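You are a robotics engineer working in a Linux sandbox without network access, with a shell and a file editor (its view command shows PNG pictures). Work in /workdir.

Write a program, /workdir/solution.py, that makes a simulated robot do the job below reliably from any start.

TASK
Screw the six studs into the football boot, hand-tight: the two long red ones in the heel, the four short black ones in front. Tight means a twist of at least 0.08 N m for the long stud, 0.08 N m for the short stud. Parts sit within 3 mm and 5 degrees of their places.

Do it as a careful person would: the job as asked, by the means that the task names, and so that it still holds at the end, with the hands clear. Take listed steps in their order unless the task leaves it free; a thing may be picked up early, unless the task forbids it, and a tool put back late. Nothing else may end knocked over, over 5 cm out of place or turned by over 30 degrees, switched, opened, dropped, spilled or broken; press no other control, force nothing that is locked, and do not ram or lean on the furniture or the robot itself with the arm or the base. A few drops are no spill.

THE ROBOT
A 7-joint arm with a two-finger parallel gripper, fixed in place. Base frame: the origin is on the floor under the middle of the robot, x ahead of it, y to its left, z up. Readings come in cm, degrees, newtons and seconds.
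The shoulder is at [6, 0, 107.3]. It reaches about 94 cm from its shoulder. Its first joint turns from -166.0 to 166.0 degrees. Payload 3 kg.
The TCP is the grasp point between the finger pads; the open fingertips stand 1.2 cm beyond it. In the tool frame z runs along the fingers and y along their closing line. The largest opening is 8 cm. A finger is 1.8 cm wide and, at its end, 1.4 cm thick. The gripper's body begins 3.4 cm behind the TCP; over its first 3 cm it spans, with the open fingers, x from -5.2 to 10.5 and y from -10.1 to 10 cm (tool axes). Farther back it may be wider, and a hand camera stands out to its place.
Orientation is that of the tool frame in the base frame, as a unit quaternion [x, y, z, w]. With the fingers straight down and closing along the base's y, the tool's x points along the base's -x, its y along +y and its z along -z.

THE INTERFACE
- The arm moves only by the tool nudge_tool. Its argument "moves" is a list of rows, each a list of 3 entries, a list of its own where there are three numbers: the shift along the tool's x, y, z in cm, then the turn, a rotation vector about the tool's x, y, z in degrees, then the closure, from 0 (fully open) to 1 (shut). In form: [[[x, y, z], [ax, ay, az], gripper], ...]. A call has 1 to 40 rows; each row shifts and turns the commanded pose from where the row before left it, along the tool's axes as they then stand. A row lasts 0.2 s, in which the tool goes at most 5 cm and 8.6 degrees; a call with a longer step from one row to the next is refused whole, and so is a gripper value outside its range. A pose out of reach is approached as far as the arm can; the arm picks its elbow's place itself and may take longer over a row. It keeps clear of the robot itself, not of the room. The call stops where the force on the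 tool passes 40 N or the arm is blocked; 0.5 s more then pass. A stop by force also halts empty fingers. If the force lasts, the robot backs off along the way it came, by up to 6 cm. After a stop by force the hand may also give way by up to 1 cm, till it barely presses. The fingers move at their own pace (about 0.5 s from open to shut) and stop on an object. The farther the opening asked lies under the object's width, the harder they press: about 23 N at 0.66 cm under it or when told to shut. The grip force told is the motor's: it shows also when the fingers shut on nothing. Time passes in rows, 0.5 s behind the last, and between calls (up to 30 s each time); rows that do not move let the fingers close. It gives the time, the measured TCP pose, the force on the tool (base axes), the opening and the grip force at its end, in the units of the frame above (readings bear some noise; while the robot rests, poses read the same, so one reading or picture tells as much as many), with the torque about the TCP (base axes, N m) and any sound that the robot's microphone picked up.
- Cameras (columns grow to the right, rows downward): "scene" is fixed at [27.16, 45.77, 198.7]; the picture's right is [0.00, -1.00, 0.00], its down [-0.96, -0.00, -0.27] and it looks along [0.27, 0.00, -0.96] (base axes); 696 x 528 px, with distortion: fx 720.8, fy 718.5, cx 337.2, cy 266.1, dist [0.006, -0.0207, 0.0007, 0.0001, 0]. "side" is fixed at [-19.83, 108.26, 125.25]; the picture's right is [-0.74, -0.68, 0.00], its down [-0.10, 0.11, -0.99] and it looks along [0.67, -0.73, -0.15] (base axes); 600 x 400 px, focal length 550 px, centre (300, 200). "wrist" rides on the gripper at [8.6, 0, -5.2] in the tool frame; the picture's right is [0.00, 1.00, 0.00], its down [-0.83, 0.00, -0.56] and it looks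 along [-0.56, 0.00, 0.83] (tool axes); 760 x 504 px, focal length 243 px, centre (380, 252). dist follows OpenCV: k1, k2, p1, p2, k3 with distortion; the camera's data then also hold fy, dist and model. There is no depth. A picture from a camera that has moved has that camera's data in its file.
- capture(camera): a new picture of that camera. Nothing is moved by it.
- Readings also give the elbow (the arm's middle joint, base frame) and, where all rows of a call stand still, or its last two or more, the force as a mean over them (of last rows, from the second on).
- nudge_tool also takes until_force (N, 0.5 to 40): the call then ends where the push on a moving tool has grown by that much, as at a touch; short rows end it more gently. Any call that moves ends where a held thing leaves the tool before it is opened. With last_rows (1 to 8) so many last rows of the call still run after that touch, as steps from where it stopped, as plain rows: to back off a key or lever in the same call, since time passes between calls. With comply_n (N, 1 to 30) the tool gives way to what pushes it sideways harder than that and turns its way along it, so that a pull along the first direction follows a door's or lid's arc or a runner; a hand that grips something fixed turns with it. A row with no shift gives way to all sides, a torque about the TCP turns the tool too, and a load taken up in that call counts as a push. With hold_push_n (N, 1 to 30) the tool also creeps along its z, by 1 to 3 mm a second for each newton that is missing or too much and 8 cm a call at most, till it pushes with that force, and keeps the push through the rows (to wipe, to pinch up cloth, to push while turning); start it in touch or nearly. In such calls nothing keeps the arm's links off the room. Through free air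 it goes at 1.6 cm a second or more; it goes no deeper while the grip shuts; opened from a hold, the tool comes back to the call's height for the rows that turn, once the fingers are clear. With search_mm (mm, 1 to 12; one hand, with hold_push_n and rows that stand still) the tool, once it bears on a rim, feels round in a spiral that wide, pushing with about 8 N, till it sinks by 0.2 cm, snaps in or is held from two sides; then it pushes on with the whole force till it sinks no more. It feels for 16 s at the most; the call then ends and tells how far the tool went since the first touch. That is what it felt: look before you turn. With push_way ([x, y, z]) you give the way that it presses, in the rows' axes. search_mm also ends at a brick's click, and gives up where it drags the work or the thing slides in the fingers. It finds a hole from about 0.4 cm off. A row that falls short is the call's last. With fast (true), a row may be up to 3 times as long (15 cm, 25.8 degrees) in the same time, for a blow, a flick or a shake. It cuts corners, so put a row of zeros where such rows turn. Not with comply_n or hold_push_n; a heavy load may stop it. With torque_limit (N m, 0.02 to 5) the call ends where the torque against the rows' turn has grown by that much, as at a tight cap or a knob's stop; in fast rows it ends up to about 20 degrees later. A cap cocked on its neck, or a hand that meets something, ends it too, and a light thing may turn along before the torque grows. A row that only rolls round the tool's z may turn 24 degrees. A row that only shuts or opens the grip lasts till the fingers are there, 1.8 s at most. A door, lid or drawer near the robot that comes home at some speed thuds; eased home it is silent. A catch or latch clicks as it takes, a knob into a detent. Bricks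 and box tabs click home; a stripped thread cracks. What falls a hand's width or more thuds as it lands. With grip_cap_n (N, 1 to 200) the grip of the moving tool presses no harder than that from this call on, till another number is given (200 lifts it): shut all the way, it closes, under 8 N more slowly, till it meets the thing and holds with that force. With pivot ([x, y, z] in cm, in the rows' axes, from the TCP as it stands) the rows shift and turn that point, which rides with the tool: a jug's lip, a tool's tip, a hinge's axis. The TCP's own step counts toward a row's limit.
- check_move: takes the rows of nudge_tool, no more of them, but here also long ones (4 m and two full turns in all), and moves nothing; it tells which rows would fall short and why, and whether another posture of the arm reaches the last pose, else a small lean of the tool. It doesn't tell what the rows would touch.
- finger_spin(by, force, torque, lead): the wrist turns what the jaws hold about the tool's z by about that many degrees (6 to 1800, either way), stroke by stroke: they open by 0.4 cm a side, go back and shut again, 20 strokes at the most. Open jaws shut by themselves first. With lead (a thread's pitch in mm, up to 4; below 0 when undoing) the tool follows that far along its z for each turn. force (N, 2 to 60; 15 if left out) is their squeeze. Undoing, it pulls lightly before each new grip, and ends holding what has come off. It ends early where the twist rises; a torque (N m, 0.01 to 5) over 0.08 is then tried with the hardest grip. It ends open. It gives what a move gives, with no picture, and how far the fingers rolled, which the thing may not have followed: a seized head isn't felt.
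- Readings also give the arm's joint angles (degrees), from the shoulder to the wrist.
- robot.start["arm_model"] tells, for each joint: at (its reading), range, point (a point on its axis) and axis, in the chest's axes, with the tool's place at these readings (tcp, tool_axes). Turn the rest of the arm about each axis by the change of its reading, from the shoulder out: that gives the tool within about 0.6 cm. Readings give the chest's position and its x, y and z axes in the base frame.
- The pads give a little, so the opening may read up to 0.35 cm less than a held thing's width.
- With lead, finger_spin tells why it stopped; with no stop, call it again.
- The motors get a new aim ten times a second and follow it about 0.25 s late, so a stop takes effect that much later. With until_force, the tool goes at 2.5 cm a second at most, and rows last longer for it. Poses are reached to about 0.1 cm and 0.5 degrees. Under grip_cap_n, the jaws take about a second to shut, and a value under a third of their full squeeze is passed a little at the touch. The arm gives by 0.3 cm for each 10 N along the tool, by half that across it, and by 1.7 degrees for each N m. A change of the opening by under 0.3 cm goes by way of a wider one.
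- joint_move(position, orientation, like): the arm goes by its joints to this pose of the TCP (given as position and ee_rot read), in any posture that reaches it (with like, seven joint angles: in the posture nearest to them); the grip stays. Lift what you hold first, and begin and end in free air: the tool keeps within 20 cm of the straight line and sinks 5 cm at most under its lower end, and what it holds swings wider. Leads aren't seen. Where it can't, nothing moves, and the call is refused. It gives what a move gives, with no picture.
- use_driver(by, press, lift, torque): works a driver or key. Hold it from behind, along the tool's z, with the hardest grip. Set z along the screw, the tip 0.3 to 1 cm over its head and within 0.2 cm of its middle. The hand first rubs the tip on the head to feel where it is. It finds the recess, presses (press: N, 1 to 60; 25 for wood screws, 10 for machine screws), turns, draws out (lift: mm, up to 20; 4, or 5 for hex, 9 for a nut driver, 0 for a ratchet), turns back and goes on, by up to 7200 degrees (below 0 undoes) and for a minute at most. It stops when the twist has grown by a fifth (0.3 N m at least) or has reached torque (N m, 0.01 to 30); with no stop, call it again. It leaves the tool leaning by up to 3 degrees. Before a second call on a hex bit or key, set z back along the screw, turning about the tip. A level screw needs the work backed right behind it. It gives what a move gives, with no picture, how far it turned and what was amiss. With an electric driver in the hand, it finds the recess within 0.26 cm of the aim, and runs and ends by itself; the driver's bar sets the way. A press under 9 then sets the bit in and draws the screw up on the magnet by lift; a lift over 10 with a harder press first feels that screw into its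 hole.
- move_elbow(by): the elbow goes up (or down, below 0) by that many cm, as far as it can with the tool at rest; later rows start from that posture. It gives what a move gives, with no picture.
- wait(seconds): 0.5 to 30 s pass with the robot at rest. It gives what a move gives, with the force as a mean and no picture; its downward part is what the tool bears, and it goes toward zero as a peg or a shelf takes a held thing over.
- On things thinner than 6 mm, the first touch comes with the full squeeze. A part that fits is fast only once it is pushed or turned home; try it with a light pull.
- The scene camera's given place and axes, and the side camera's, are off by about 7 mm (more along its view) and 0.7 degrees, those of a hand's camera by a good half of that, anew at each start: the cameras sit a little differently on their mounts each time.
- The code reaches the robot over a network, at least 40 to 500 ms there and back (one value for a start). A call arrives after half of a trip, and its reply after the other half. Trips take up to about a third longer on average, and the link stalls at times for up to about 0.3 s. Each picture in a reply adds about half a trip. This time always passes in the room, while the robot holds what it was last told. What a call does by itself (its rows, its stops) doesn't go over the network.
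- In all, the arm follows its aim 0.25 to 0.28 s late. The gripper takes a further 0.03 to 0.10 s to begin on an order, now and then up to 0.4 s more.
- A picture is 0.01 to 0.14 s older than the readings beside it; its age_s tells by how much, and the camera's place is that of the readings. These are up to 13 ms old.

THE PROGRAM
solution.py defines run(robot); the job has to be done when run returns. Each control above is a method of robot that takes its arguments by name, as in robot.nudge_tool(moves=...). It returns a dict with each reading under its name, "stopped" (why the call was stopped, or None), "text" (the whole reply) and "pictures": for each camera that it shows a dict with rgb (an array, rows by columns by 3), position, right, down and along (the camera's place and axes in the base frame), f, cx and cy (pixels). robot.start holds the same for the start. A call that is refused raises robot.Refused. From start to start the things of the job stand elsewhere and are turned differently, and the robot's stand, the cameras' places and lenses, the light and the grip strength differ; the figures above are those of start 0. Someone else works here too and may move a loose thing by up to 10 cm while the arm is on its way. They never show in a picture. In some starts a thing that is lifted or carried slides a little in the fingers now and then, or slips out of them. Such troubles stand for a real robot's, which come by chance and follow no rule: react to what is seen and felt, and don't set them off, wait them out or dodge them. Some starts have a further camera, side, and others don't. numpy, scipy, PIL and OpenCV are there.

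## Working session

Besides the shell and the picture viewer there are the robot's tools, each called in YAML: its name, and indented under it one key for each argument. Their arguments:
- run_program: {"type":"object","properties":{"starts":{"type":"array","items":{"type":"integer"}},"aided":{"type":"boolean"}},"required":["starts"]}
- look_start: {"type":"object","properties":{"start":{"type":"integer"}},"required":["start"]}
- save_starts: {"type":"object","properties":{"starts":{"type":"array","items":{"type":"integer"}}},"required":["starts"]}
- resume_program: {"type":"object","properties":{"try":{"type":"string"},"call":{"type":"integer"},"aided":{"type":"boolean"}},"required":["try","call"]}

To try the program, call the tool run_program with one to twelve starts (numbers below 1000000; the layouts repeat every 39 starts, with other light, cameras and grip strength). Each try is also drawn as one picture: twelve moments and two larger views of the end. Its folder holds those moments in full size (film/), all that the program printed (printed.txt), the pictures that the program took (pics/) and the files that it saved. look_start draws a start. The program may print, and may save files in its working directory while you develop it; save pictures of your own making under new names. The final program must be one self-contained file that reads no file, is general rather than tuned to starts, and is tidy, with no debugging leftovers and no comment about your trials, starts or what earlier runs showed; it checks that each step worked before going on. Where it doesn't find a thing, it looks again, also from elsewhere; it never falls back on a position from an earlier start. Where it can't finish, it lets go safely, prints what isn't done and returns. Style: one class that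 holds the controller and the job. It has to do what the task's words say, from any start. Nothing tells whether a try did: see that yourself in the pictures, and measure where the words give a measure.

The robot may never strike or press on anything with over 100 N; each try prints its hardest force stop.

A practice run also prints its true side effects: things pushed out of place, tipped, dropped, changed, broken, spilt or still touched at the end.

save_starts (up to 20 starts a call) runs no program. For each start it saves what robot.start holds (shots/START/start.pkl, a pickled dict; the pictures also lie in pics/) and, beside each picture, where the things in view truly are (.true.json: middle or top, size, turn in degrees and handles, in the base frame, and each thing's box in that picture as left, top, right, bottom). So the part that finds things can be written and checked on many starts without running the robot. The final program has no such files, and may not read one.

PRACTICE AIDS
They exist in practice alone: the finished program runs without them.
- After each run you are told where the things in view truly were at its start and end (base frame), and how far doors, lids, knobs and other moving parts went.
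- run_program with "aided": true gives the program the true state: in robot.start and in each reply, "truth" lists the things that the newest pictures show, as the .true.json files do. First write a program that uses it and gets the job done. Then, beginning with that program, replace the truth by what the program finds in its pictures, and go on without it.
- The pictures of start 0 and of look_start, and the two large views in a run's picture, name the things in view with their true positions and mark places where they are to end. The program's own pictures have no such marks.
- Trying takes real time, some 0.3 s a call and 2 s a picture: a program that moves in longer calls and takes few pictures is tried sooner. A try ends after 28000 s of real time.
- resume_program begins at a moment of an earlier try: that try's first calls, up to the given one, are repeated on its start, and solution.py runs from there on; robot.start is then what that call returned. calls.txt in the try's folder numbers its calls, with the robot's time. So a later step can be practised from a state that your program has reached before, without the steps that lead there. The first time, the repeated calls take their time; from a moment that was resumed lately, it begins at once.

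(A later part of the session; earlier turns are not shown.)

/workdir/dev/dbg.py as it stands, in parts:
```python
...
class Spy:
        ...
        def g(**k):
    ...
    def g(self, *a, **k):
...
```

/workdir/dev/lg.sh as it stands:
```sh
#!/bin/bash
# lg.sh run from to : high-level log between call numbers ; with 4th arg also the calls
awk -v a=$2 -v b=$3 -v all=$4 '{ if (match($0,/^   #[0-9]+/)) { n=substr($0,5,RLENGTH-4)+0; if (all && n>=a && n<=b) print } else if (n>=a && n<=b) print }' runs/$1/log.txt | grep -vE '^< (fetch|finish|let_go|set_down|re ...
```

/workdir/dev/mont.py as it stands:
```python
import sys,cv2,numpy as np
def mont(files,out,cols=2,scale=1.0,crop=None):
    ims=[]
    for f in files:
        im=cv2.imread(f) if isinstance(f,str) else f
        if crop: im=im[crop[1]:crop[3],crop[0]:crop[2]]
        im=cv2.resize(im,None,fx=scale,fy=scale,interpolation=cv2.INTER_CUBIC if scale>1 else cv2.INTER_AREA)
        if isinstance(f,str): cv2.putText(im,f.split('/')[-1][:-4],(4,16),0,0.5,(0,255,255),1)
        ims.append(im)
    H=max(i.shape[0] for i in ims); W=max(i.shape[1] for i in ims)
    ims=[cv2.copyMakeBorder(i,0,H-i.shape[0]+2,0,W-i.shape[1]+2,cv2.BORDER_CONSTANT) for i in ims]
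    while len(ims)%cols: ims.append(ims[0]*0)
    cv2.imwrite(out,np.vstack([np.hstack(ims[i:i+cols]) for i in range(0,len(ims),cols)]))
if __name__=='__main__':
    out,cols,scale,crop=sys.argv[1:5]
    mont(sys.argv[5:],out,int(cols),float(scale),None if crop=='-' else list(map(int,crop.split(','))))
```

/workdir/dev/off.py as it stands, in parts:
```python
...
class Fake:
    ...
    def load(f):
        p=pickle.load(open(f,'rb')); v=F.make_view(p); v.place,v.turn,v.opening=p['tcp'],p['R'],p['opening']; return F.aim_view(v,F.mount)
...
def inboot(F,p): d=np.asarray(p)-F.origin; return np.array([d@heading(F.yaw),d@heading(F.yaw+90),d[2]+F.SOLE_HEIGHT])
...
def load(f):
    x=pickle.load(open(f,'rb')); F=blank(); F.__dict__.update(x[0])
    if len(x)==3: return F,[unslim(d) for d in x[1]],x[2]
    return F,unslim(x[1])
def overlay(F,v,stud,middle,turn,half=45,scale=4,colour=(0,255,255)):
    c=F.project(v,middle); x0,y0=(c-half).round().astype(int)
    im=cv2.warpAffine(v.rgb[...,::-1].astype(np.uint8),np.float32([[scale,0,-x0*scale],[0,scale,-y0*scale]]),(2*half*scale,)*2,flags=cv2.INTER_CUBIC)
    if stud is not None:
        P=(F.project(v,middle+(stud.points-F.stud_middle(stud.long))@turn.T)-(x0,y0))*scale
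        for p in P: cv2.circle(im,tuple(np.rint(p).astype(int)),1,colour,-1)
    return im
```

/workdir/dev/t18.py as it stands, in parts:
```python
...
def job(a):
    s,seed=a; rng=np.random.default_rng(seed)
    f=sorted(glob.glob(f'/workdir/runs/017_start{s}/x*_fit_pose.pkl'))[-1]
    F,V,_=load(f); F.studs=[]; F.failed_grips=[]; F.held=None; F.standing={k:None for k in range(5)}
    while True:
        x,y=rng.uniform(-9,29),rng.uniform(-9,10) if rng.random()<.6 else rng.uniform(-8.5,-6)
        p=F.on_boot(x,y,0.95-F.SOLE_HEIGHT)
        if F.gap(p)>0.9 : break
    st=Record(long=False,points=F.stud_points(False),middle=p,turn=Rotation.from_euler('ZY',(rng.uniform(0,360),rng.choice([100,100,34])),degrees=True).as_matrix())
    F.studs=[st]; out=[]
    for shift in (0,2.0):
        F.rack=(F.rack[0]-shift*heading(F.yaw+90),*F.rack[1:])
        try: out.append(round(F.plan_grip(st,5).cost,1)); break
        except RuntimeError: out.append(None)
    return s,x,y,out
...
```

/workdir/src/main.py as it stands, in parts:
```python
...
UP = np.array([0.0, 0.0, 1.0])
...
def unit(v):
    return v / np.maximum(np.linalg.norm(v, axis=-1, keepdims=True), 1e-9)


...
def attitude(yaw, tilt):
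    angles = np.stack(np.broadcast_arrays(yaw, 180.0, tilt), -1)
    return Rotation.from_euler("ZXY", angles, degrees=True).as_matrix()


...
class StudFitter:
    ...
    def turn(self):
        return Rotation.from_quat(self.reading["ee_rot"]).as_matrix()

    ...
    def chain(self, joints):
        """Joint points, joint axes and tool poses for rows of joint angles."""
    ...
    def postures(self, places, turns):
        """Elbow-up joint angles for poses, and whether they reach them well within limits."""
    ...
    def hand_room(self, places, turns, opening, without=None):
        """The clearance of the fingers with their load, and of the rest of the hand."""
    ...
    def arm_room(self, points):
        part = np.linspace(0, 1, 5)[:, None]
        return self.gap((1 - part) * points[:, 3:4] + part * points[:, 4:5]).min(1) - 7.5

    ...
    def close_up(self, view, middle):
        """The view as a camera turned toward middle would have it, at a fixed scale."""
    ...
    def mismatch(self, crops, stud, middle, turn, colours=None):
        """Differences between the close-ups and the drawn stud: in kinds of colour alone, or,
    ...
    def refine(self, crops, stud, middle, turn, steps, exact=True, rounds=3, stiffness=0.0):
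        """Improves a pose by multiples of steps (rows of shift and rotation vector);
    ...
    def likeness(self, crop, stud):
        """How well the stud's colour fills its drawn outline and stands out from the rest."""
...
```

```bash
cd /workdir; W=200 dev/lg.sh 019_start5 440 470 1; tail -12 runs/019_start5/calls.txt | cut -c1-600; ls runs/019_start5
```

```text
   #440 t843 r7  p[32.53,51.9,108.5] y-6 l39.1 F[0.2,0.4,0.1] M0.01 o1.59 q3 11 q7 -68  
DROP at [15.6 -5.5 17.1]
   #441 t844 r1  p[32.57,51.9,108.46] y-6 l39.1 F[-0.5,0.3,0.0] M0.03 o2.58 q3 11 q7 -68  
   #442 t846 r1  p[32.57,51.9,108.46] y-6 l39.1 F[0.2,0.0,-0.1] M-0.02 o0.0 q3 11 q7 -68  
! start_thread dropped on purpose
At the far toe socket: dropped on purpose
> recover [] #442
> let_go [] #442
   #443 t847 r4  p[30.79,51.81,110.23] y-6 l39.1 F[0.8,0.5,-0.1] M0.02 o0.0 q3 12 q7 -69  
   #444 t848 r1  p[30.81,51.82,110.22] y-6 l39.1 F[-0.1,-0.2,0.1] M-0.02 o2.89 q3 12 q7 -69  
   #445 t852 r15  p[39.43,41.12,109.15] y-115 l11.7 F[-1.0,-0.5,-0.4] M-0.02 o2.89 q3 4 q7 -12  
   #447 t854 r6  p[23.99,52.93,108.82] y-134 l15.1 F[-0.1,-0.4,-0.1] M-0.02 o2.89 q3 12 q7 24  
   #449 t856 r6  p[11.98,69.88,109.2] y-154 l11.8 F[-0.3,-0.2,0.3] M-0.01 o2.89 q3 12 q7 59  
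   #451 t858 r6  p[32.1,60.78,112.97] y-134 l20.2 F[0.5,0.9,0.0] M0.04 o2.89 q3 11 q7 22  
< survey [<L [33.69,50.49,90.93] s1.17>] rack [[25.75,52.69,91.63],-39.5] card 10.72
At the far toe socket: no stud of that kind is in sight
> recover [] #452
> let_go [] #452
   #453 t865 r4  p[32.77,61.41,115.17] y-134 l20.1 F[0.0,0.3,0.1] M0.02 o2.89 q3 14 q7 24  
   #454 t866 r1  p[32.75,61.37,115.2] y-134 l20.1 F[-0.7,-0.6,0.1] M-0.01 o2.89 q3 14 q7 24  
   #455 t867 r8  p[32.75,61.38,115.2] y-134 l20.1 F[-0.1,0.2,0.0] M-0.01 o2.89 q3 14 q7 24  
A view is left out: the arm fell short of its aim
   #456 t868 r5  p[32.75,61.38,115.19] y-134 l20.1 F[-0.9,-0.7,-0.8] M0.0 o2.89 q3 14 q7 24  
A view is left out: the arm fell short of its aim
   #457 t869 r8  p[32.64,61.22,115.12] y-134 l20.5 F[0.3,0.5,0.6] M0.04 o2.89 q3 12 q7 24  
A view is left out: the arm fell short of its aim
   #458 t870 r3  p[32.63,61.12,115.13] y-134 l20.7 F[0.3,-0.2,1.0] M0.03 o2.89 q3 12 q7 24  
A view is left out: the arm fell short of its aim
   #459 t871 r13  p[32.54,61.1,115.05] y-134 l21.2 F[-2.0,0.5,0.6] M0.02 o2.89 q3 12 q7 24  
A view is left out: the arm fell short of its aim
   #460 t872 r4  p[32.56,60.97,114.93] y-135 l21.5 F[-0.4,1.2,0.9] M-0.01 o2.89 q3 12 q7 24  
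A view is left out: the arm fell short of its aim
   #461 t873 r13  p[32.56,60.97,114.94] y-135 l21.5 F[-0.2,-0.3,-0.1] M0.01 o2.89 q3 12 q7 24  
A view is left out: the arm fell short of its aim
Traceback (most recent call last):
  File "solution.py",line 1359,in run
    DEV(F) if DEV in globals() else F.run()
                                      ~~~~~^^
  File "solution.py",line 1273,in run
    self.work()
    ~~~~~~~~~^^
  File "solution.py",line 1262,in work
    self.recover(thorough=setbacks > 1)
    ~~~~~~~~~~~~^^^^^^^^^^^^^^^^^^^^^^^
  File "solution.py",line 1328,in g
    try: o = f(self,*a,**k)
             ~^^^^^^^^^^^^^^^
  File "solution.py",line 1249,in recover
    self.survey(views)
    ~~~~~~~~~~~^^^^^^^
  File "solution.py",line 1328,in g
    try: o = f(self,*a,**k)
             ~^^^^^^^^^^^^^^^
  File "solution.py",line 563,in survey
    wood = ground[...,3] > 0.6 * ground[...,5] + 0.1
           ~~~~~~^^^^^^^^
TypeError: int object is not subscriptable
450 856.5 s capture
451 858.5 s nudge_tool
452 858.6 s capture
453 864.8 s nudge_tool
454 865.9 s nudge_tool
455 866.8 s nudge_tool
456 867.7 s nudge_tool
457 868.9 s nudge_tool
458 869.8 s nudge_tool
459 870.7 s nudge_tool
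460 871.7 s nudge_tool
461 872.6 s nudge_tool
calls.txt
film
film.png
log.txt
pics
printed.txt
solution.py
x0021_survey.pkl
x0026_fit_pose.pkl
x0029_pick_up.pkl
x0047_survey.pkl
x0052_fit_pose.pkl
x0068_survey.pkl
x0073_fit_pose.pkl
x0076_pick_up.pkl
x0086_g.pkl
x0138_height_seen.pkl
x0143_fit_pose.pkl
x0153_survey.pkl
x0158_fit_pose.pkl
x0174_survey.pkl
x0179_fit_pose.pkl
x0195_survey.pkl
x0200_fit_pose.pkl
x0211_survey.pkl
x0216_fit_pose.pkl
x0220_pick_up.pkl
x0232_g.pkl
x0277_height_seen.pkl
x0282_fit_pose.pkl
x0285_pick_up.pkl
x0293_g.pkl
x0358_height_seen.pkl
x0363_fit_pose.pkl
x0366_pick_up.pkl
x0375_g.pkl
x0425_height_seen.pkl
x0430_fit_pose.pkl
x0433_pick_up.pkl
x0452_survey.pkl
x0461_survey.pkl
```

```bash
cd /workdir; cat dev/off.py | head -40; python3 -c "
import sys; sys.path.insert(0,'dev'); sys.path.insert(0,'src')
import pickle
st=pickle.load(open('runs/019_start5/x0461_survey.pkl','rb'))[0]
for k,v in st['reading'].items(): print(k, str(v)[:1500])
print(st['arm'].range)
"
```

```text
"""offline helpers"""
import sys,pickle,glob,time,numpy as np,cv2
sys.path[:0]=['/workdir/src','/workdir/dev']
from main import *
from mont import mont
class Fake:
    class Refused(Exception): pass
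    def __init__(s,start): s.start=start
def old(s):
    info=pickle.load(open(f'/workdir/runs/007_start{s}/info.pkl','rb')); F=StudFitter(Fake(info['start'])); F.find_boot()
    def load(f):
        p=pickle.load(open(f,'rb')); v=F.make_view(p); v.place,v.turn,v.opening=p['tcp'],p['R'],p['opening']; return F.aim_view(v,F.mount)
    V=[load(f) for f in sorted(glob.glob(f'/workdir/runs/007_start{s}/x*_cal.pkl'))]
    F.match_boot(V[0]); ok=F.calibrate(V)
    return F,info,V,[load(f) for f in sorted(glob.glob(f'/workdir/runs/007_start{s}/x*_stud.pkl'))],ok
def inboot(F,p): d=np.asarray(p)-F.origin; return np.array([d@heading(F.yaw),d@heading(F.yaw+90),d[2]+F.SOLE_HEIGHT])
def unslim(d):
    v=Record(**d); v.rgb=v.rgb.astype(np.float32); logs=np.log(cv2.GaussianBlur(v.rgb,(0,0),0.6)+6); v.redness=logs[...,0]-logs[...,1]; v.blueness=logs[...,2]-logs[...,1]; return v
def blank():
    return StudFitter(Fake(pickle.load(open('/workdir/shots/0/start.pkl','rb'))))
def load(f):
    x=pickle.load(open(f,'rb')); F=blank(); F.__dict__.update(x[0])
    if len(x)==3: return F,[unslim(d) for d in x[1]],x[2]
    return F,unslim(x[1])
def overlay(F,v,stud,middle,turn,half=45,scale=4,colour=(0,255,255)):
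    c=F.project(v,middle); x0,y0=(c-half).round().astype(int)
    im=cv2.warpAffine(v.rgb[...,::-1].astype(np.uint8),np.float32([[scale,0,-x0*scale],[0,scale,-y0*scale]]),(2*half*scale,)*2,flags=cv2.INTER_CUBIC)
    if stud is not None:
        P=(F.project(v,middle+(stud.points-F.stud_middle(stud.long))@turn.T)-(x0,y0))*scale
        for p in P: cv2.circle(im,tuple(np.rint(p).astype(int)),1,colour,-1)
    return im
stopped None
text clock: 872.6
position: [32.56, 60.97, 114.94]
ee_rot: [-0.379, 0.906, -0.074, -0.171]
ft_force: [-0.2, -0.3, -0.1]
moment: [-0.03, 0.01, 0.01]
opening: 2.89
grip_force: 0.1
joint angles: [60.2, 50.5, 11.9, 27.8, -0.9, 122.2, 23.6]
elbow: [19.25, 26.55, 121.16]
out of reach, approached as far as the arm can: row 1 (row 1: the arm is stretched; short by 0.1 cm and 7.0 degrees)
joints allow a turn about the tool's z of: [100.0, -240.0]
chest position: [-0.0, -0.01, 107.31]
chest axes: [[1.0, 0.0, 0.0], [0.0, 1.0, 0.0], [0.0, 0.0, 1.0]]
clock 872.6
position [32.56, 60.97, 114.94]
ee_rot [-0.379, 0.906, -0.074, -0.171]
ft_force [-0.2, -0.3, -0.1]
moment [-0.03, 0.01, 0.01]
opening 2.89
grip_force 0.1
joint angles [60.2, 50.5, 11.9, 27.8, -0.9, 122.2, 23.6]
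elbow [19.25, 26.55, 121.16]
out of reach, approached as far as the arm can row 1 (row 1: the arm is stretched; short by 0.1 cm and 7.0 degrees)
joints allow a turn about the tool's z of [100.0, -240.0]
chest position [-0.0, -0.01, 107.31]
chest axes [[1.0, 0.0, 0.0], [0.0, 1.0, 0.0], [0.0, 0.0, 1.0]]
[[-164.  164.]
 [ -99.   99.]
 [-164.  164.]
 [   6.  174.]
 [-164.  164.]
 [ -33.  179.]
 [-209.  119.]]
```

```bash
cd /workdir; W=200 dev/lg.sh 019_start36 160 200 1; ls runs/019_start36/film runs/019_start36/pics | head -80
```

```text
   #160 t323 r5  p[45.5,45.7,95.36] y-40 l-6.1 F[0.6,-0.1,0.1] M0.0 o3.02 q3 1 q7 -97  
   #161 t324 r1  p[45.48,45.71,95.34] y-40 l-6.1 F[0.2,-0.4,-0.7] M0.02 o6.05 q3 1 q7 -97  
   #162 t325 r2  p[45.27,45.86,97.57] y-45 l0.3 F[-0.1,-0.4,-0.3] M0.0 o6.05 q3 -1 q7 -85  
   #164 t332 r26  p[45.28,45.79,97.75] y150 l-0.1 F[0.0,0.1,0.7] M0.01 o6.05 q3 -12 q7 77  
< fit_pose <L [45.17,45.63,90.89] tilt99 az-37 hex23>
> pick_up [<L [45.17,45.63,90.89] tilt99 az-37 hex23>,[<view>,<view>],1] #165
< plan_grip {cost: 9.22,place: [45.31,45.53,91.66],turn: y-37 l-22,opening: 3.1,direct: False,askew: False} 
   #166 t336 r1  p[45.26,45.79,97.74] y150 l-0.1 F[0.1,-0.4,0.0] M-0.01 o3.27 q3 -12 q7 77  
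   #167 t342 r28  p[46.29,44.79,94.75] y-37 l-23.0 F[-1.0,-0.3,-0.4] M0.01 o3.15 q3 3 q7 -116  
   #169 t344 r1  p[46.41,44.74,94.91] y-37 l-22.4 F[0.1,-0.4,0.2] M0.01 o3.15 q3 3 q7 -115  
   #170 t346 r9 {until: 5.0} p[45.41,45.54,91.66] y-37 l-22.2 F[0.8,0.6,0.0] M-0.02 o3.15 q3 4 q7 -116  
   #171 t348 r1  p[45.39,45.55,91.64] y-37 l-22.2 F[-0.4,-0.6,-0.8] M0.01 o1.85 q3 4 q7 -116  
   #172 t350 r6 {until: 15.0} p[45.36,45.55,94.17] y-37 l-22.2 F[-0.4,0.1,0.1] M0.01 o1.85 q3 4 q7 -115  
< pick_up False [0.08,0.0,0.77] axis [0.97,0.0,-0.23]
> set_down [] #172
< plan_set_down [[41.93,38.98,91.81],[[0.7,-0.34,0.63],[-0.25,-0.94,-0.23],[0.67,0.0,-0.7] 
   #173 t353 r11  p[41.92,38.99,93.86] y-20 l42.2 F[0.0,0.5,0.4] M0.01 o1.83 q3 -3 q7 -56  
   #174 t354 r4 {until: 3.0} p[41.98,39.0,92.76] y-20 l41.8 F[-0.2,-0.2,-0.3] M0.01 o1.83 q3 -3 q7 -55  
   #175 t358 r19 {until: 2.5} p[42.04,38.96,91.69] y-20 l41.9 F[-1.1,-0.6,0.5] M0.02 o1.83 q3 -7 q7 -54 @ 16: F
   #176 t360 r1  p[42.04,38.95,91.69] y-20 l41.9 F[0.5,-0.6,-0.5] M-0.03 o3.06 q3 -7 q7 -54  
   #177 t361 r5  p[39.76,39.82,94.25] y-20 l41.9 F[-0.2,-0.4,0.1] M-0.03 o3.06 q3 -5 q7 -56  
   #178 t362 r1  p[39.76,39.82,94.25] y-20 l41.9 F[0.3,-0.6,-1.1] M0.01 o6.02 q3 -5 q7 -56  
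   #179 t364 r7  p[42.62,38.68,97.78] y-45 l-0.2 F[0.1,-0.3,0.5] M0.01 o6.02 q3 -6 q7 -89  
   #181 t369 r15  p[42.56,38.79,97.57] y60 l0.1 F[0.1,0.8,-0.3] M-0.02 o6.02 q3 1 q7 -193  
< fit_pose <L [41.78,39.1,91.04] tilt36 az-22 hex-9>
> pick_up [<L [41.78,39.1,91.04] tilt36 az-22 hex-9>,[<view>,<view>],1] #182
< plan_grip {cost: 2.46,place: [42.22,38.93,91.83],turn: y-22 l-22,opening: 3.1,direct: True,askew: False} 
   #183 t373 r1  p[42.56,38.76,97.57] y60 l0.1 F[0.0,-0.5,0.1] M0.01 o3.22 q3 1 q7 -193  
   #184 t376 r12  p[43.44,38.49,95.02] y-22 l-22.7 F[0.1,0.0,0.7] M0.05 o3.14 q3 -6 q7 -133  
   #186 t379 r9 {until: 5.0} p[42.3,38.84,91.92] y-21 l-22.3 F[0.8,0.0,0.8] M0.01 o3.14 q3 -5 q7 -134  
   #187 t381 r1  p[42.31,38.83,91.86] y-22 l-22.6 F[-0.3,0.9,-0.2] M0.0 o0.0 q3 -5 q7 -134  
! pick_up the fingers did not get the stud
At the far heel socket: the fingers did not get the stud
> recover [] #187
> let_go [] #187
   #188 t383 r4  p[43.17,38.5,94.16] y-22 l-22.6 F[-0.5,0.0,0.3] M-0.02 o0.0 q3 -6 q7 -134  
   #189 t384 r1  p[43.18,38.5,94.16] y-22 l-22.6 F[-1.1,0.2,-0.3] M0.0 o2.88 q3 -6 q7 -134  
   #190 t388 r14  p[42.66,44.7,108.97] y-115 l11.7 F[1.0,0.1,0.3] M-0.01 o2.88 q3 -14 q7 -14  
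   #192 t390 r6  p[27.51,56.41,109.18] y-134 l15.2 F[0.3,0.0,-0.9] M0.0 o2.88 q3 -7 q7 19  
   #194 t392 r6  p[12.23,72.21,108.15] y-155 l2.1 F[0.4,0.1,0.6] M0.01 o2.88 q3 -6 q7 58  
   #196 t395 r7  p[33.79,62.7,113.08] y-134 l9.9 F[-0.1,-0.4,0.0] M-0.01 o2.88 q3 -5 q7 18  
   #198 t398 r12  p[34.93,72.81,109.49] y146 l29.9 F[-0.5,-1.1,2.0] M0.0 o2.88 q3 -5 q7 92  
   #200 t402 r12  p[32.16,61.09,116.22] y-135 l5.0 F[0.7,-0.3,-0.9] M-0.01 o2.88 q3 -6 q7 19  
runs/019_start36/film:
00_0s.png
01_37s.png
02_92s.png
03_136s.png
04_196s.png
05_320s.png
06_447s.png
07_698s.png
08_820s.png
09_965s.png
10_1191s.png
11_1350s.png

runs/019_start36/pics:
000_scene.json
000_scene.png
000_side.json
000_side.png
000_wrist.json
000_wrist.png
003_wrist.json
003_wrist.png
006_wrist.json
006_wrist.png
008_wrist.json
008_wrist.png
010_wrist.json
010_wrist.png
013_wrist.json
013_wrist.png
016_wrist.json
016_wrist.png
018_wrist.json
018_wrist.png
021_wrist.json
021_wrist.png
023_wrist.json
023_wrist.png
025_wrist.json
025_wrist.png
030_wrist.json
030_wrist.png
033_wrist.json
033_wrist.png
036_wrist.json
036_wrist.png
053_wrist.json
053_wrist.png
056_wrist.json
056_wrist.png
060_wrist.json
060_wrist.png
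074_wrist.json
074_wrist.png
077_wrist.json
077_wrist.png
081_wrist.json
081_wrist.png
090_wrist.json
090_wrist.png
143_wrist.json
143_wrist.png
147_wrist.json
147_wrist.png
149_wrist.json
149_wrist.png
153_wrist.json
153_wrist.png
167_wrist.json
167_wrist.png
169_wrist.json
169_wrist.png
171_wrist.json
171_wrist.png
173_wrist.json
173_wrist.png
177_wrist.json
177_wrist.png
179_wrist.json
```

```bash
cd /workdir; cat dev/mont.py; python3 - <<'E'
import sys; sys.path.insert(0,'dev')
from off import *
import glob
print(sorted(glob.glob('runs/019_start36/x01[6-9]*')+glob.glob('runs/019_start36/x02[0-1]*')))
F,v=load('runs/019_start36/x0185_pick_up.pkl')
st=[s for s in F.studs]
for s in st: print(s.long,s.middle, inboot(F,s.middle))
F2,views,a=load('runs/019_start36/x0182_fit_pose.pkl')
s=[s for s in F.studs if s.long][0]
ims=[overlay(F,w,s,s.middle,s.turn,half=70,scale=3) for w in views+[v]]
f=sorted(glob.glob('runs/019_start36/x0[12]*_survey.pkl'))
print(f)
F3,views3,_=load([g for g in f if int(g[-15:-11])>187][0])
ims2=[cv2.resize(w.rgb[...,::-1].astype(np.uint8),(630,420)) for w in views3[:2]]
cv2.imwrite('tmp/a.png',np.vstack([np.hstack(ims),np.hstack(ims2)]))
E
```

```text
import sys,cv2,numpy as np
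def mont(files,out,cols=2,scale=1.0,crop=None):
    ims=[]
    for f in files:
        im=cv2.imread(f) if isinstance(f,str) else f
        if crop: im=im[crop[1]:crop[3],crop[0]:crop[2]]
        im=cv2.resize(im,None,fx=scale,fy=scale,interpolation=cv2.INTER_CUBIC if scale>1 else cv2.INTER_AREA)
        if isinstance(f,str): cv2.putText(im,f.split('/')[-1][:-4],(4,16),0,0.5,(0,255,255),1)
        ims.append(im)
    H=max(i.shape[0] for i in ims); W=max(i.shape[1] for i in ims)
    ims=[cv2.copyMakeBorder(i,0,H-i.shape[0]+2,0,W-i.shape[1]+2,cv2.BORDER_CONSTANT) for i in ims]
    while len(ims)%cols: ims.append(ims[0]*0)
    cv2.imwrite(out,np.vstack([np.hstack(ims[i:i+cols]) for i in range(0,len(ims),cols)]))
if __name__=='__main__':
    out,cols,scale,crop=sys.argv[1:5]
    mont(sys.argv[5:],out,int(cols),float(scale),None if crop=='-' else list(map(int,crop.split(','))))
['runs/019_start36/x0165_fit_pose.pkl', 'runs/019_start36/x0168_pick_up.pkl', 'runs/019_start36/x0182_fit_pose.pkl', 'runs/019_start36/x0185_pick_up.pkl', 'runs/019_start36/x0203_survey.pkl', 'runs/019_start36/x0219_survey.pkl']
True [41.77843244 39.10271607 91.03994904] [ 31.28726654 -13.25597389   1.01554881]
False [29.3554318  56.52993645 92.42440023] [10.2 -9.6  2.4]
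False [36.32512508 49.35613861 92.42440023] [20.2 -9.8  2.4]
False [32.76996253 52.87193428 92.42440023] [15.2 -9.8  2.4]
False [11.56072292 77.50297476 91.42440023] [-17.2  -7.2   1.4]
['runs/019_start36/x0142_survey.pkl', 'runs/019_start36/x0203_survey.pkl', 'runs/019_start36/x0219_survey.pkl', 'runs/019_start36/x0229_survey.pkl', 'runs/019_start36/x0254_survey.pkl']
```

View /workdir/tmp/a.png

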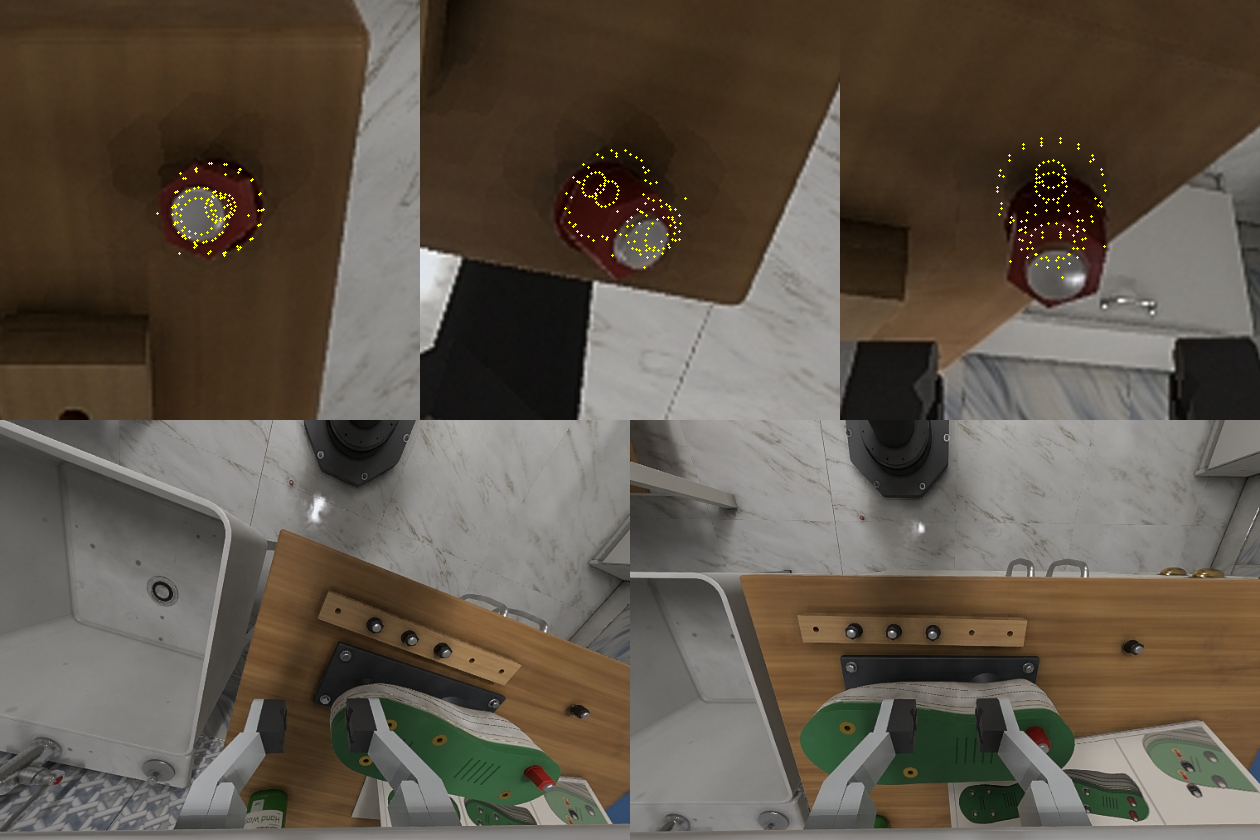

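```bash
cd /workdir; cat > dev/t20.py <<'E'
import sys; sys.path.insert(0,'/workdir/dev')
from off import *
out=[]
for f in sorted(glob.glob('runs/01[379]_*/x*_pick_up.pkl')):
    F,v=load(f)
    tcp=v.place+3.5*v.turn[:,2]
    c=[s for s in F.studs if hasattr(s,'turn')]
    s=min(c,key=lambda s:np.linalg.norm(s.middle-tcp))
    crop=F.close_up(v,s.middle)
    clear=crop.clear[crop.radius<1].mean()
    along=unit(s.middle-v.eye); a=unit(np.cross(along,UP)); b=np.cross(along,a)
    cost,m,t=F.refine([crop],s,s.middle,s.turn,0.06*np.c_[[a,b],np.zeros((2,3))],exact=False,rounds=5)
    out.append((np.linalg.norm(m-s.middle),f,clear,F.likeness(crop,s),cost,s.long,s.turn[2,2]))
out.sort(reverse=True)
print(len(out), np.percentile([o[0] for o in out],[50,90,95]))
for o in out[:14]: print('%.2f %s clear %.2f like %.2f cost %.1f %s %.2f'%o)
E
python3 dev/t20.py
```

```text
296 [0.0375395  0.13147919 0.1859738 ]
1.57 runs/019_start4/x0405_pick_up.pkl clear 1.00 like -0.20 cost 29.8 False 1.00
1.21 runs/019_start36/x0450_pick_up.pkl clear 0.80 like 0.11 cost 4.6 False -0.16
0.89 runs/019_start11/x0409_pick_up.pkl clear 1.00 like 0.32 cost 20.1 False -0.63
0.77 runs/017_start30/x0286_pick_up.pkl clear 1.00 like 0.49 cost 16.6 False -0.17
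0.70 runs/019_start36/x0185_pick_up.pkl clear 0.89 like 0.38 cost 6.9 True 0.81
0.68 runs/013_start30/x0429_pick_up.pkl clear 1.00 like 0.58 cost 26.0 False -0.15
0.67 runs/017_start13/x0029_pick_up.pkl clear 1.00 like 0.44 cost 48.6 True 0.67
0.48 runs/019_start36/x0529_pick_up.pkl clear 0.70 like 0.39 cost 14.0 False 0.82
0.39 runs/013_start49/x0357_pick_up.pkl clear 1.00 like 0.58 cost 25.2 False 0.43
0.37 runs/017_start33/x0596_pick_up.pkl clear 1.00 like 0.63 cost 25.0 False -0.16
0.28 runs/019_start11/x0470_pick_up.pkl clear 1.00 like 0.50 cost 13.9 False -0.91
0.21 runs/013_start29/x0148_pick_up.pkl clear 1.00 like 0.39 cost 13.6 False 1.00
0.21 runs/017_start33/x0045_pick_up.pkl clear 1.00 like 0.66 cost 17.1 True -0.13
0.21 runs/019_start14/x0425_pick_up.pkl clear 1.00 like 0.70 cost 21.3 False -0.18
```

```bash
cd /workdir; cat > dev/t21.py <<'E'
import sys; sys.path.insert(0,'/workdir/dev')
from off import *
rows=[]
for f in sys.argv[1:]:
    F,v=load(f)
    tcp=v.place+3.5*v.turn[:,2]
    s=min([s for s in F.studs if hasattr(s,'turn')],key=lambda s:np.linalg.norm(s.middle-tcp))
    n=int(f.split('/x')[-1][:4]); g=[g for g in sorted(glob.glob(f.split('/x')[0]+'/x*_fit_pose.pkl')) if int(g.split('/x')[-1][:4])<n][-1]
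    _,views,_=load(g)
    ims=[overlay(F,w,s,s.middle,s.turn,half=52,scale=2) for w in views+[v]]
    cv2.putText(ims[0],f[5:-12],(3,14),0,0.45,(255,255,0),1)
    rows.append(np.hstack(ims))
while len(rows)%2: rows.append(rows[0]*0)
cv2.imwrite('tmp/a.png',np.vstack([np.hstack(rows[i:i+2]) for i in range(0,len(rows),2)]))
E
python3 dev/t21.py runs/019_start11/x0409_pick_up.pkl runs/017_start30/x0286_pick_up.pkl runs/013_start30/x0429_pick_up.pkl runs/017_start13/x0029_pick_up.pkl runs/019_start36/x0529_pick_up.pkl runs/013_start49/x0357_pick_up.pkl runs/017_start33/x0596_pick_up.pkl runs/019_start11/x0470_pick_up.pkl; for a in "019_start11 409" "017_start30 286" "017_start13 29" "019_start36 529" "017_start33 596"; do set -- $a; echo == $a; W=150 dev/lg.sh $1 $(($2-4)) $(($2+5)) | grep -E 'fit_pose|pick_up' | grep -v '^>' ; done
```

```text
== 019_start11 409
< fit_pose <S [15.78,57.73,91.03] tilt129 az-141 hex7>
< pick_up False [0.54,0.0,0.68] axis [0.99,-0.0,0.14]
== 017_start30 286
< fit_pose <S [54.15,47.82,90.79] tilt100 az-20 hex-29>
< pick_up False [-0.09,-0.0,0.84] axis [0.97,0.0,-0.22]
== 017_start13 29
< fit_pose <L [21.61,57.63,91.3] tilt48 az106 hex10>
< pick_up False [0.81,0.0,0.78] axis [-0.97,0.0,-0.23]
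== 019_start36 529
< fit_pose <S [12.47,68.44,91.07] tilt34 az46 hex-19>
< pick_up True [-0.17,0.0,1.13] axis [0.21,0.0,-0.98]
== 017_start33 596
< fit_pose <S [44.68,51.7,90.75] tilt99 az-58 hex-14>
< pick_up False [-0.05,-0.0,0.95] axis [0.97,-0.0,-0.25]
```

View /workdir/tmp/a.png

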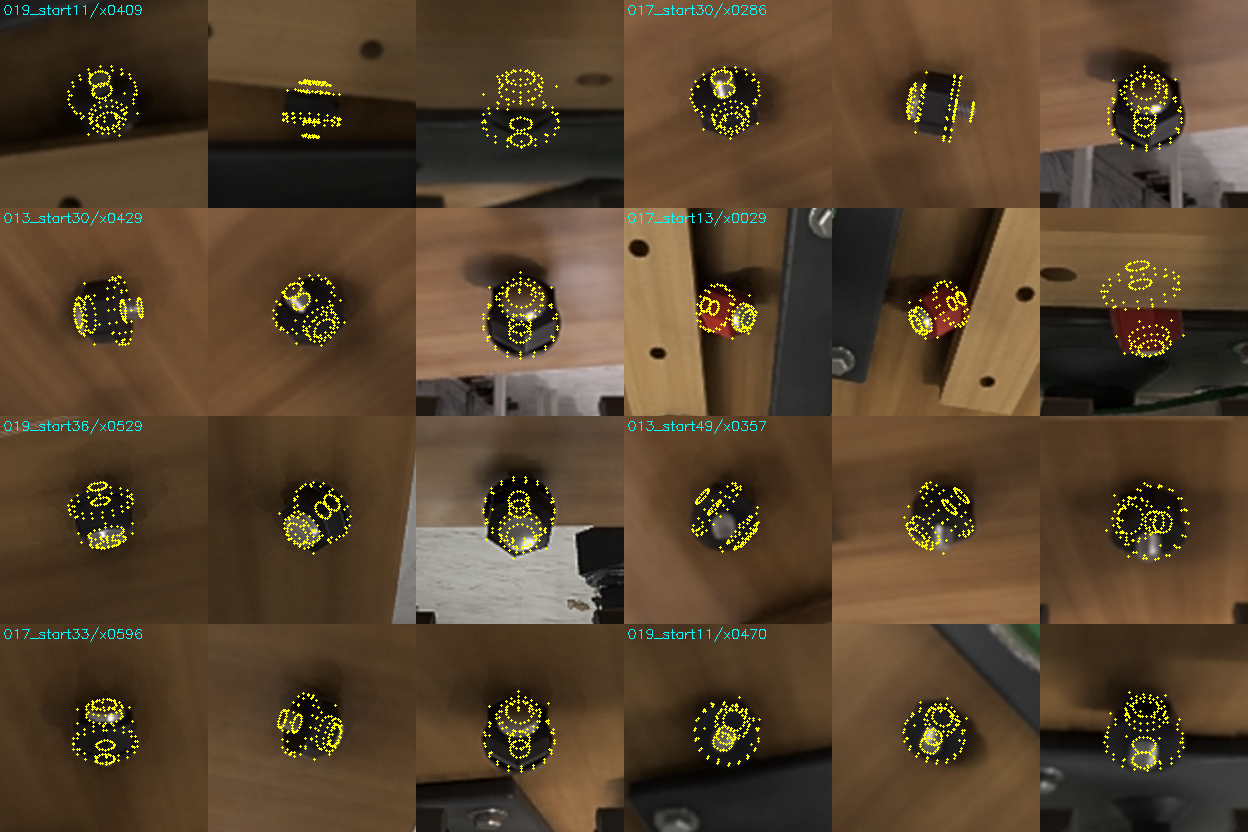

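```bash
cd /workdir; cat > dev/t20.py <<'E'
import sys; sys.path.insert(0,'/workdir/dev')
from off import *
out=[]
for f in sorted(glob.glob('runs/01[379]_*/x*_pick_up.pkl')):
    F,v=load(f)
    tcp=v.place+3.5*v.turn[:,2]
    c=[s for s in F.studs if hasattr(s,'turn')]
    s=min(c,key=lambda s:np.linalg.norm(s.middle-tcp))
    crop=F.close_up(v,s.middle)
    clear=crop.clear[crop.radius<1].mean()
    along=unit(s.middle-v.eye); a=unit(np.cross(along,UP)); b=np.cross(along,a)
    c0=np.sum(F.mismatch([crop],s,s.middle,s.turn,[None])**2)
    cost,m,t=F.refine([crop],s,s.middle,s.turn,0.06*np.c_[[a,b],np.zeros((2,3))],rounds=6)
    out.append((np.linalg.norm(m-s.middle),f,clear,F.likeness(crop,s),cost/c0,s.long,s.turn[2,2]))
out.sort(reverse=True)
print(len(out), np.percentile([o[0] for o in out],[50,90,95]))
for o in out[:12]: print('%.2f %s clear %.2f like %.2f ratio %.2f %s %.2f'%o)
E
python3 dev/t20.py; W=200 dev/lg.sh 019_start36 440 456 1;  W=200 dev/lg.sh 019_start8 445 480 1
```

```text
296 [0.03011293 0.08060954 0.10936693]
1.16 runs/019_start36/x0450_pick_up.pkl clear 0.80 like 0.11 ratio 0.41 False -0.16
0.58 runs/019_start4/x0405_pick_up.pkl clear 1.00 like -0.20 ratio 0.89 False 1.00
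0.57 runs/019_start11/x0409_pick_up.pkl clear 1.00 like 0.32 ratio 0.84 False -0.63
0.56 runs/019_start36/x0185_pick_up.pkl clear 0.89 like 0.38 ratio 0.35 True 0.81
0.25 runs/019_start8/x0461_pick_up.pkl clear 0.99 like 0.88 ratio 0.70 False 1.00
0.21 runs/017_start33/x0045_pick_up.pkl clear 1.00 like 0.66 ratio 0.62 True -0.13
0.20 runs/013_start33/x0617_pick_up.pkl clear 1.00 like 0.71 ratio 0.37 False 0.83
0.17 runs/013_start29/x0148_pick_up.pkl clear 1.00 like 0.39 ratio 0.51 False 1.00
0.15 runs/019_start36/x0495_pick_up.pkl clear 1.00 like 0.76 ratio 0.87 False -0.16
0.14 runs/013_start29/x0027_pick_up.pkl clear 1.00 like 0.83 ratio 0.60 True 1.00
0.14 runs/019_start8/x0326_pick_up.pkl clear 1.00 like 0.80 ratio 0.54 False 1.00
0.13 runs/013_start29/x0205_pick_up.pkl clear 1.00 like 0.67 ratio 0.48 False 1.00
   #440 t874 r1  p[39.76,55.64,102.41] y-104 l-0.5 F[0.4,-0.4,0.0] M0.0 o2.92 q3 11 q7 -15  
< tighten {height: 0.05,flat: 256.19}[39.75,55.59,100.8]
   #441 t876 r4  p[39.73,55.61,104.98] y-104 l-0.5 F[-0.2,0.5,-0.6] M-0.07 o2.92 q3 11 q7 -15  
< height_seen -0.04 
The near toe stud is in and tight.
   #443 t878 r1  p[39.73,55.62,104.97] y-104 l-0.5 F[0.3,-0.8,0.1] M0.0 o6.02 q3 11 q7 -15  
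   #444 t880 r9  p[31.23,58.86,103.01] y-45 l-11.9 F[0.0,-0.4,0.7] M0.03 o6.02 q3 24 q7 -73  
   #446 t886 r21  p[29.49,60.71,103.54] y165 l0.1 F[-0.3,-0.5,0.8] M0.03 o6.02 q3 7 q7 86  
< fit_pose <S [29.41,60.44,91.01] tilt99 az-50 hex17>
> pick_up [<S [29.41,60.44,91.01] tilt99 az-50 hex17>,[<view>,<view>],5] #447
< plan_grip {cost: 29.69,place: [29.26,60.29,92.04],turn: y-135 l-37,opening: 3.15,direct: False,askew: True} 
   #448 t891 r1  p[29.5,60.71,103.52] y165 l0.1 F[0.0,0.9,-0.3] M0.01 o3.11 q3 7 q7 85  
   #449 t894 r13  p[27.86,58.67,94.86] y-135 l-37.2 F[-0.1,0.2,-0.5] M-0.01 o3.11 q3 -5 q7 87  
! pick_up the stud is not where it was
At the far toe socket: the stud is not where it was
> recover [] #450
> let_go [] #450
   #451 t896 r4  p[26.81,57.73,96.85] y-135 l-37.0 F[-0.4,0.3,0.1] M0.02 o3.11 q3 -4 q7 83  
   #452 t898 r1  p[26.82,57.74,96.84] y-135 l-37.0 F[1.2,0.2,0.6] M-0.01 o2.86 q3 -4 q7 83  
   #453 t901 r12  p[42.51,44.67,108.96] y-114 l11.8 F[0.2,0.2,0.5] M0.03 o2.86 q3 0 q7 -13  
   #455 t903 r6  p[27.81,56.74,109.02] y-135 l15.3 F[-0.7,0.0,0.1] M-0.02 o2.86 q3 2 q7 22  
   #446 t786 r9  p[68.35,35.67,109.77] y114 l9.7 F[-0.3,-0.9,0.5] M-0.04 o2.9 q3 18 q7 96  
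   #448 t788 r9  p[65.46,15.13,117.62] y180 l15.1 F[-0.5,-0.5,0.4] M0.05 o2.9 q3 22 q7 18  
   #450 t792 r11  p[68.82,-6.26,109.7] y-100 l9.8 F[-0.1,0.2,-0.2] M-0.07 o2.9 q3 25 q7 -75  
< survey [<S [58.81,8.19,91.42] s0.97>,<L [54.95,26.82,91.92] s0.77>] rack [[54.9,19.42,91.62],-91.43] card 11.55
   #452 t799 r1  p[68.79,-6.21,109.59] y-100 l9.8 F[-0.6,0.4,0.3] M0.02 o5.99 q3 25 q7 -75  
   #453 t802 r11  p[56.77,7.73,100.07] y-165 l-11.7 F[-0.2,-0.4,-0.6] M0.03 o5.99 q3 28 q7 -12  
   #455 t803 move_ r0 {by: 40.0} p[56.78,7.71,100.1] y-165 l-11.7 F[0.1,0.1,-0.5] M0.06 o5.99 q3 28 q7 -12  
   #456 t807 r16  p[58.93,8.25,103.64] y90 l0.2 F[-0.1,-0.6,0.3] M0.0 o5.99 q3 32 q7 99  
< fit_pose <S [59.02,8.2,91.01] tilt0 az0 hex-5>
> pick_up [<S [59.02,8.2,91.01] tilt0 az0 hex-5>,[<view>,<view>],4] #457
< plan_grip {cost: 19.38,place: [58.8,8.21,92.31],turn: y-0 l38,opening: 2.55,direct: True,askew: False} 
   #458 t811 r1  p[58.92,8.22,103.61] y90 l0.2 F[-0.3,-0.1,-0.2] M0.0 o2.49 q3 32 q7 99  
   #459 t812 move_ r0 {by: 40.0} p[58.92,8.22,103.61] y90 l0.2 F[-0.8,0.2,0.0] M0.01 o2.49 q3 32 q7 99  
   #460 t822 r40  p[56.5,8.15,95.31] y-1 l37.9 F[-0.3,0.3,-0.4] M0.0 o2.49 q3 41 q7 -76  
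   #462 t824 r1  p[56.78,8.14,95.05] y-0 l37.4 F[0.1,0.2,0.0] M0.0 o2.49 q3 40 q7 -77  
   #463 t826 r9 {until: 5.0} p[58.91,7.95,92.1] y-1 l37.4 F[0.5,0.5,0.7] M0.04 o2.49 q3 44 q7 -73  
   #464 t827 r1  p[58.76,8.2,92.29] y-1 l37.3 F[0.2,0.1,-0.4] M0.01 o2.49 q3 44 q7 -73  
   #465 t828 r1  p[58.75,8.21,92.32] y-0 l37.6 F[0.9,0.8,3.8] M0.0 o1.91 q3 44 q7 -73  
   #466 t830 r6 {until: 15.0} p[58.73,8.27,94.76] y-0 l37.4 F[0.2,0.5,-0.5] M0.02 o1.91 q3 43 q7 -81  
< pick_up False [-0.62,0.0,1.23] axis [0.61,-0.0,-0.79]
> set_down [] #466
< plan_set_down [[59.17,39.58,92.33],[[0.94,0.34,0.05],[0.34,-0.94,0.02],[0.05,0.0,-1.0]]] 
   #467 t832 move_ r0 {by: 40.0} p[58.74,8.26,94.74] y-1 l37.4 F[0.4,0.5,-0.5] M0.0 o1.91 q3 43 q7 -81  
! set_down there is no clear way to the next pose
At the near toe socket: there is no clear way to the next pose
> recover [] #467
> let_go [] #467
   #468 t834 r7 {until: 8.0} p[58.66,8.26,96.74] y-1 l37.4 F[-0.6,-0.4,0.0] M0.01 o1.91 q3 42 q7 -92  
> set_down [] #468
< plan_set_down [[59.17,39.58,92.33],[[0.94,0.34,0.05],[0.34,-0.94,0.02],[0.05,0.0,-1.0]]] 
   #469 t835 move_ r0 {by: 40.0} p[58.67,8.27,96.75] y-1 l37.4 F[-0.6,-0.1,0.1] M0.02 o1.91 q3 42 q7 -92  
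! set_down there is no clear way to the next pose
   #470 t839 r23 {until: 3.0} p[58.74,8.29,92.36] y-0 l37.4 F[-0.5,-0.3,0.6] M0.0 o1.91 q3 43 q7 -73 @ 17: F
   #471 t840 r1  p[58.74,8.29,92.36] y-0 l37.4 F[-0.3,0.6,0.4] M0.02 o2.99 q3 43 q7 -73  
   #472 t842 r4  p[57.19,8.16,94.4] y-1 l37.6 F[1.1,-0.2,-0.2] M-0.02 o2.99 q3 42 q7 -75  
   #473 t842 r1  p[57.19,8.19,94.38] y-1 l37.6 F[0.4,-0.4,0.7] M0.01 o2.99 q3 42 q7 -75  
   #474 t844 move_ r0 {by: 40.0} p[57.19,8.18,94.38] y-1 l37.6 F[0.3,-0.7,-0.1] M0.01 o2.99 q3 42 q7 -75  
   #475 t849 r25  p[56.85,-3.45,108.82] y-161 l12.1 F[-0.3,-0.7,0.7] M0.01 o2.99 q3 20 q7 -20  
   #477 t851 r6  p[54.27,15.2,109.38] y180 l15.1 F[-0.1,-0.7,-0.2] M-0.06 o2.99 q3 29 q7 15  
   #479 t852 move_ r0 {by: 40.0} p[54.27,15.2,109.4] y-180 l15.2 F[-0.5,-0.1,-0.2] M-0.01 o2.99 q3 28 q7 15  
   #480 t854 r6  p[58.29,36.44,108.45] y159 l11.9 F[-0.1,0.4,0.0] M0.02 o2.99 q3 35 q7 58  
```

```bash
cd /workdir; cat dev/ed.py; cat > dev/t22.py <<'E'
import sys; sys.path.insert(0,'/workdir/dev')
from off import *
np.set_printoptions(precision=2,suppress=True,linewidth=150)
F,views,(s,)=load('runs/019_start8/x0457_fit_pose.pkl')
F.studs=[t for t in F.studs if np.linalg.norm(t.middle-s.middle)>1]
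F.reading=dict(F.reading,position=[58.74,8.26,94.74],ee_rot=Rotation.from_matrix(attitude(-1,37.4)).as_quat(),opening=1.91)
F.held=Record(middle=np.array([-0.62,0,1.23]))
place=np.array([59.17,39.58,94.33]); turn=attitude(20,3)
ends, turns = np.array([F.place, place]), np.array([F.turn] * 2 + [turn] * 2)
for height in (-20, -4, 4, 7, 11, 16):
    raised = np.c_[ends[:, :2], np.maximum(ends[:, 2], F.origin[2] + height)]
    knots,ok = F.postures(np.vstack([ends[0], raised, ends[1]]), turns)
    joints = np.vstack([np.linspace(a, b, 50) for a, b in zip(knots, knots[1:])])
    points, _, places, axes = F.chain(joints)
    room = np.minimum(F.hand_room(places, axes, 1.91).min(0),F.arm_room(points))
    print(height,ok,room.min(),room.argmin(),room[0],room[-1]); print(knots)
E
python3 dev/t22.py
```

```text
import re
P='/workdir/src/main.py'
def rd(): return open(P).read()
def rep(a,b,n=1):
    s=rd(); assert s.count(a)==n,(s.count(a),a); open(P,'w').write(s.replace(a,b))
def method(name,new):
    s=rd(); m=re.search(r'^(    @\w+\n)?    def '+name+r'\(.*?(?=^    (?:def |@|# ---)|^\ndef run\(robot)',s,re.S|re.M); assert m,name
    new=new.strip('\n'); tail='\n' if s[m.end():].startswith('\ndef run(robot') else '\n\n'
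    open(P,'w').write(s[:m.start()]+(new+tail if new else '')+s[m.end():])
-20 [ True  True  True  True] -5.102755546569824 60 0.05635967254638671 1.5878119468688965
[[  -0.16    6.19    0.    136.5  -101.22    0.5   -78.09]
 [  -0.16    6.19    0.    136.5  -101.22    0.5   -78.09]
 [  36.88   26.06    0.    102.52   -1.16   48.54 -162.36]
 [  36.88   26.06    0.    102.52   -1.16   48.54 -162.36]]
-4 [ True  True  True  True] -4.67547607421875 60 0.05635967254638671 1.5878119468688965
[[  -0.16    6.19    0.    136.5  -101.22    0.5   -78.09]
 [  -0.38    2.77    0.    139.8   -86.68    0.36  -92.8 ]
 [  36.89   24.16    0.    101.55   -1.11   51.41 -162.42]
 [  36.88   26.06    0.    102.52   -1.16   48.54 -162.36]]
4 [ True  True  True  True] -0.8771761417388916 23 0.05635967254638671 1.5878119468688965
[[  -0.16    6.19    0.    136.5  -101.22    0.5   -78.09]
 [   5.01   -9.8     0.    147.29  -34.69    6.38 -140.67]
 [  36.92   19.45    0.     96.39   -0.99   61.28 -162.61]
 [  36.88   26.06    0.    102.52   -1.16   48.54 -162.36]]
7 [ True  True  True  True] -1.3340621948242188 16 0.05635967254638671 1.5878119468688965
[[  -0.16    6.19    0.    136.5  -101.22    0.5   -78.09]
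 [   6.71  -13.39    0.    146.56  -25.85   10.72 -148.38]
 [  36.93   18.3     0.     93.62   -0.96   65.21 -162.67]
 [  36.88   26.06    0.    102.52   -1.16   48.54 -162.36]]
11 [ True  True  True  True] -1.8294126987457275 15 0.05635967254638671 1.5878119468688965
[[  -0.16    6.19    0.    136.5  -101.22    0.5   -78.09]
 [   8.1   -17.29    0.    144.24  -19.25   16.88 -154.25]
 [  36.94   17.34    0.     89.12   -0.92   70.66 -162.75]
 [  36.88   26.06    0.    102.52   -1.16   48.54 -162.36]]
16 [ True  True  True  True] -2.2043988704681396 10 0.05635967254638671 1.5878119468688965
[[  -0.16    6.19    0.    136.5  -101.22    0.5   -78.09]
 [   9.12  -20.83    0.    139.97  -14.8    24.61 -158.4 ]
 [  36.96   17.21    0.     82.     -0.89   77.91 -162.86]
 [  36.88   26.06    0.    102.52   -1.16   48.54 -162.36]]
```

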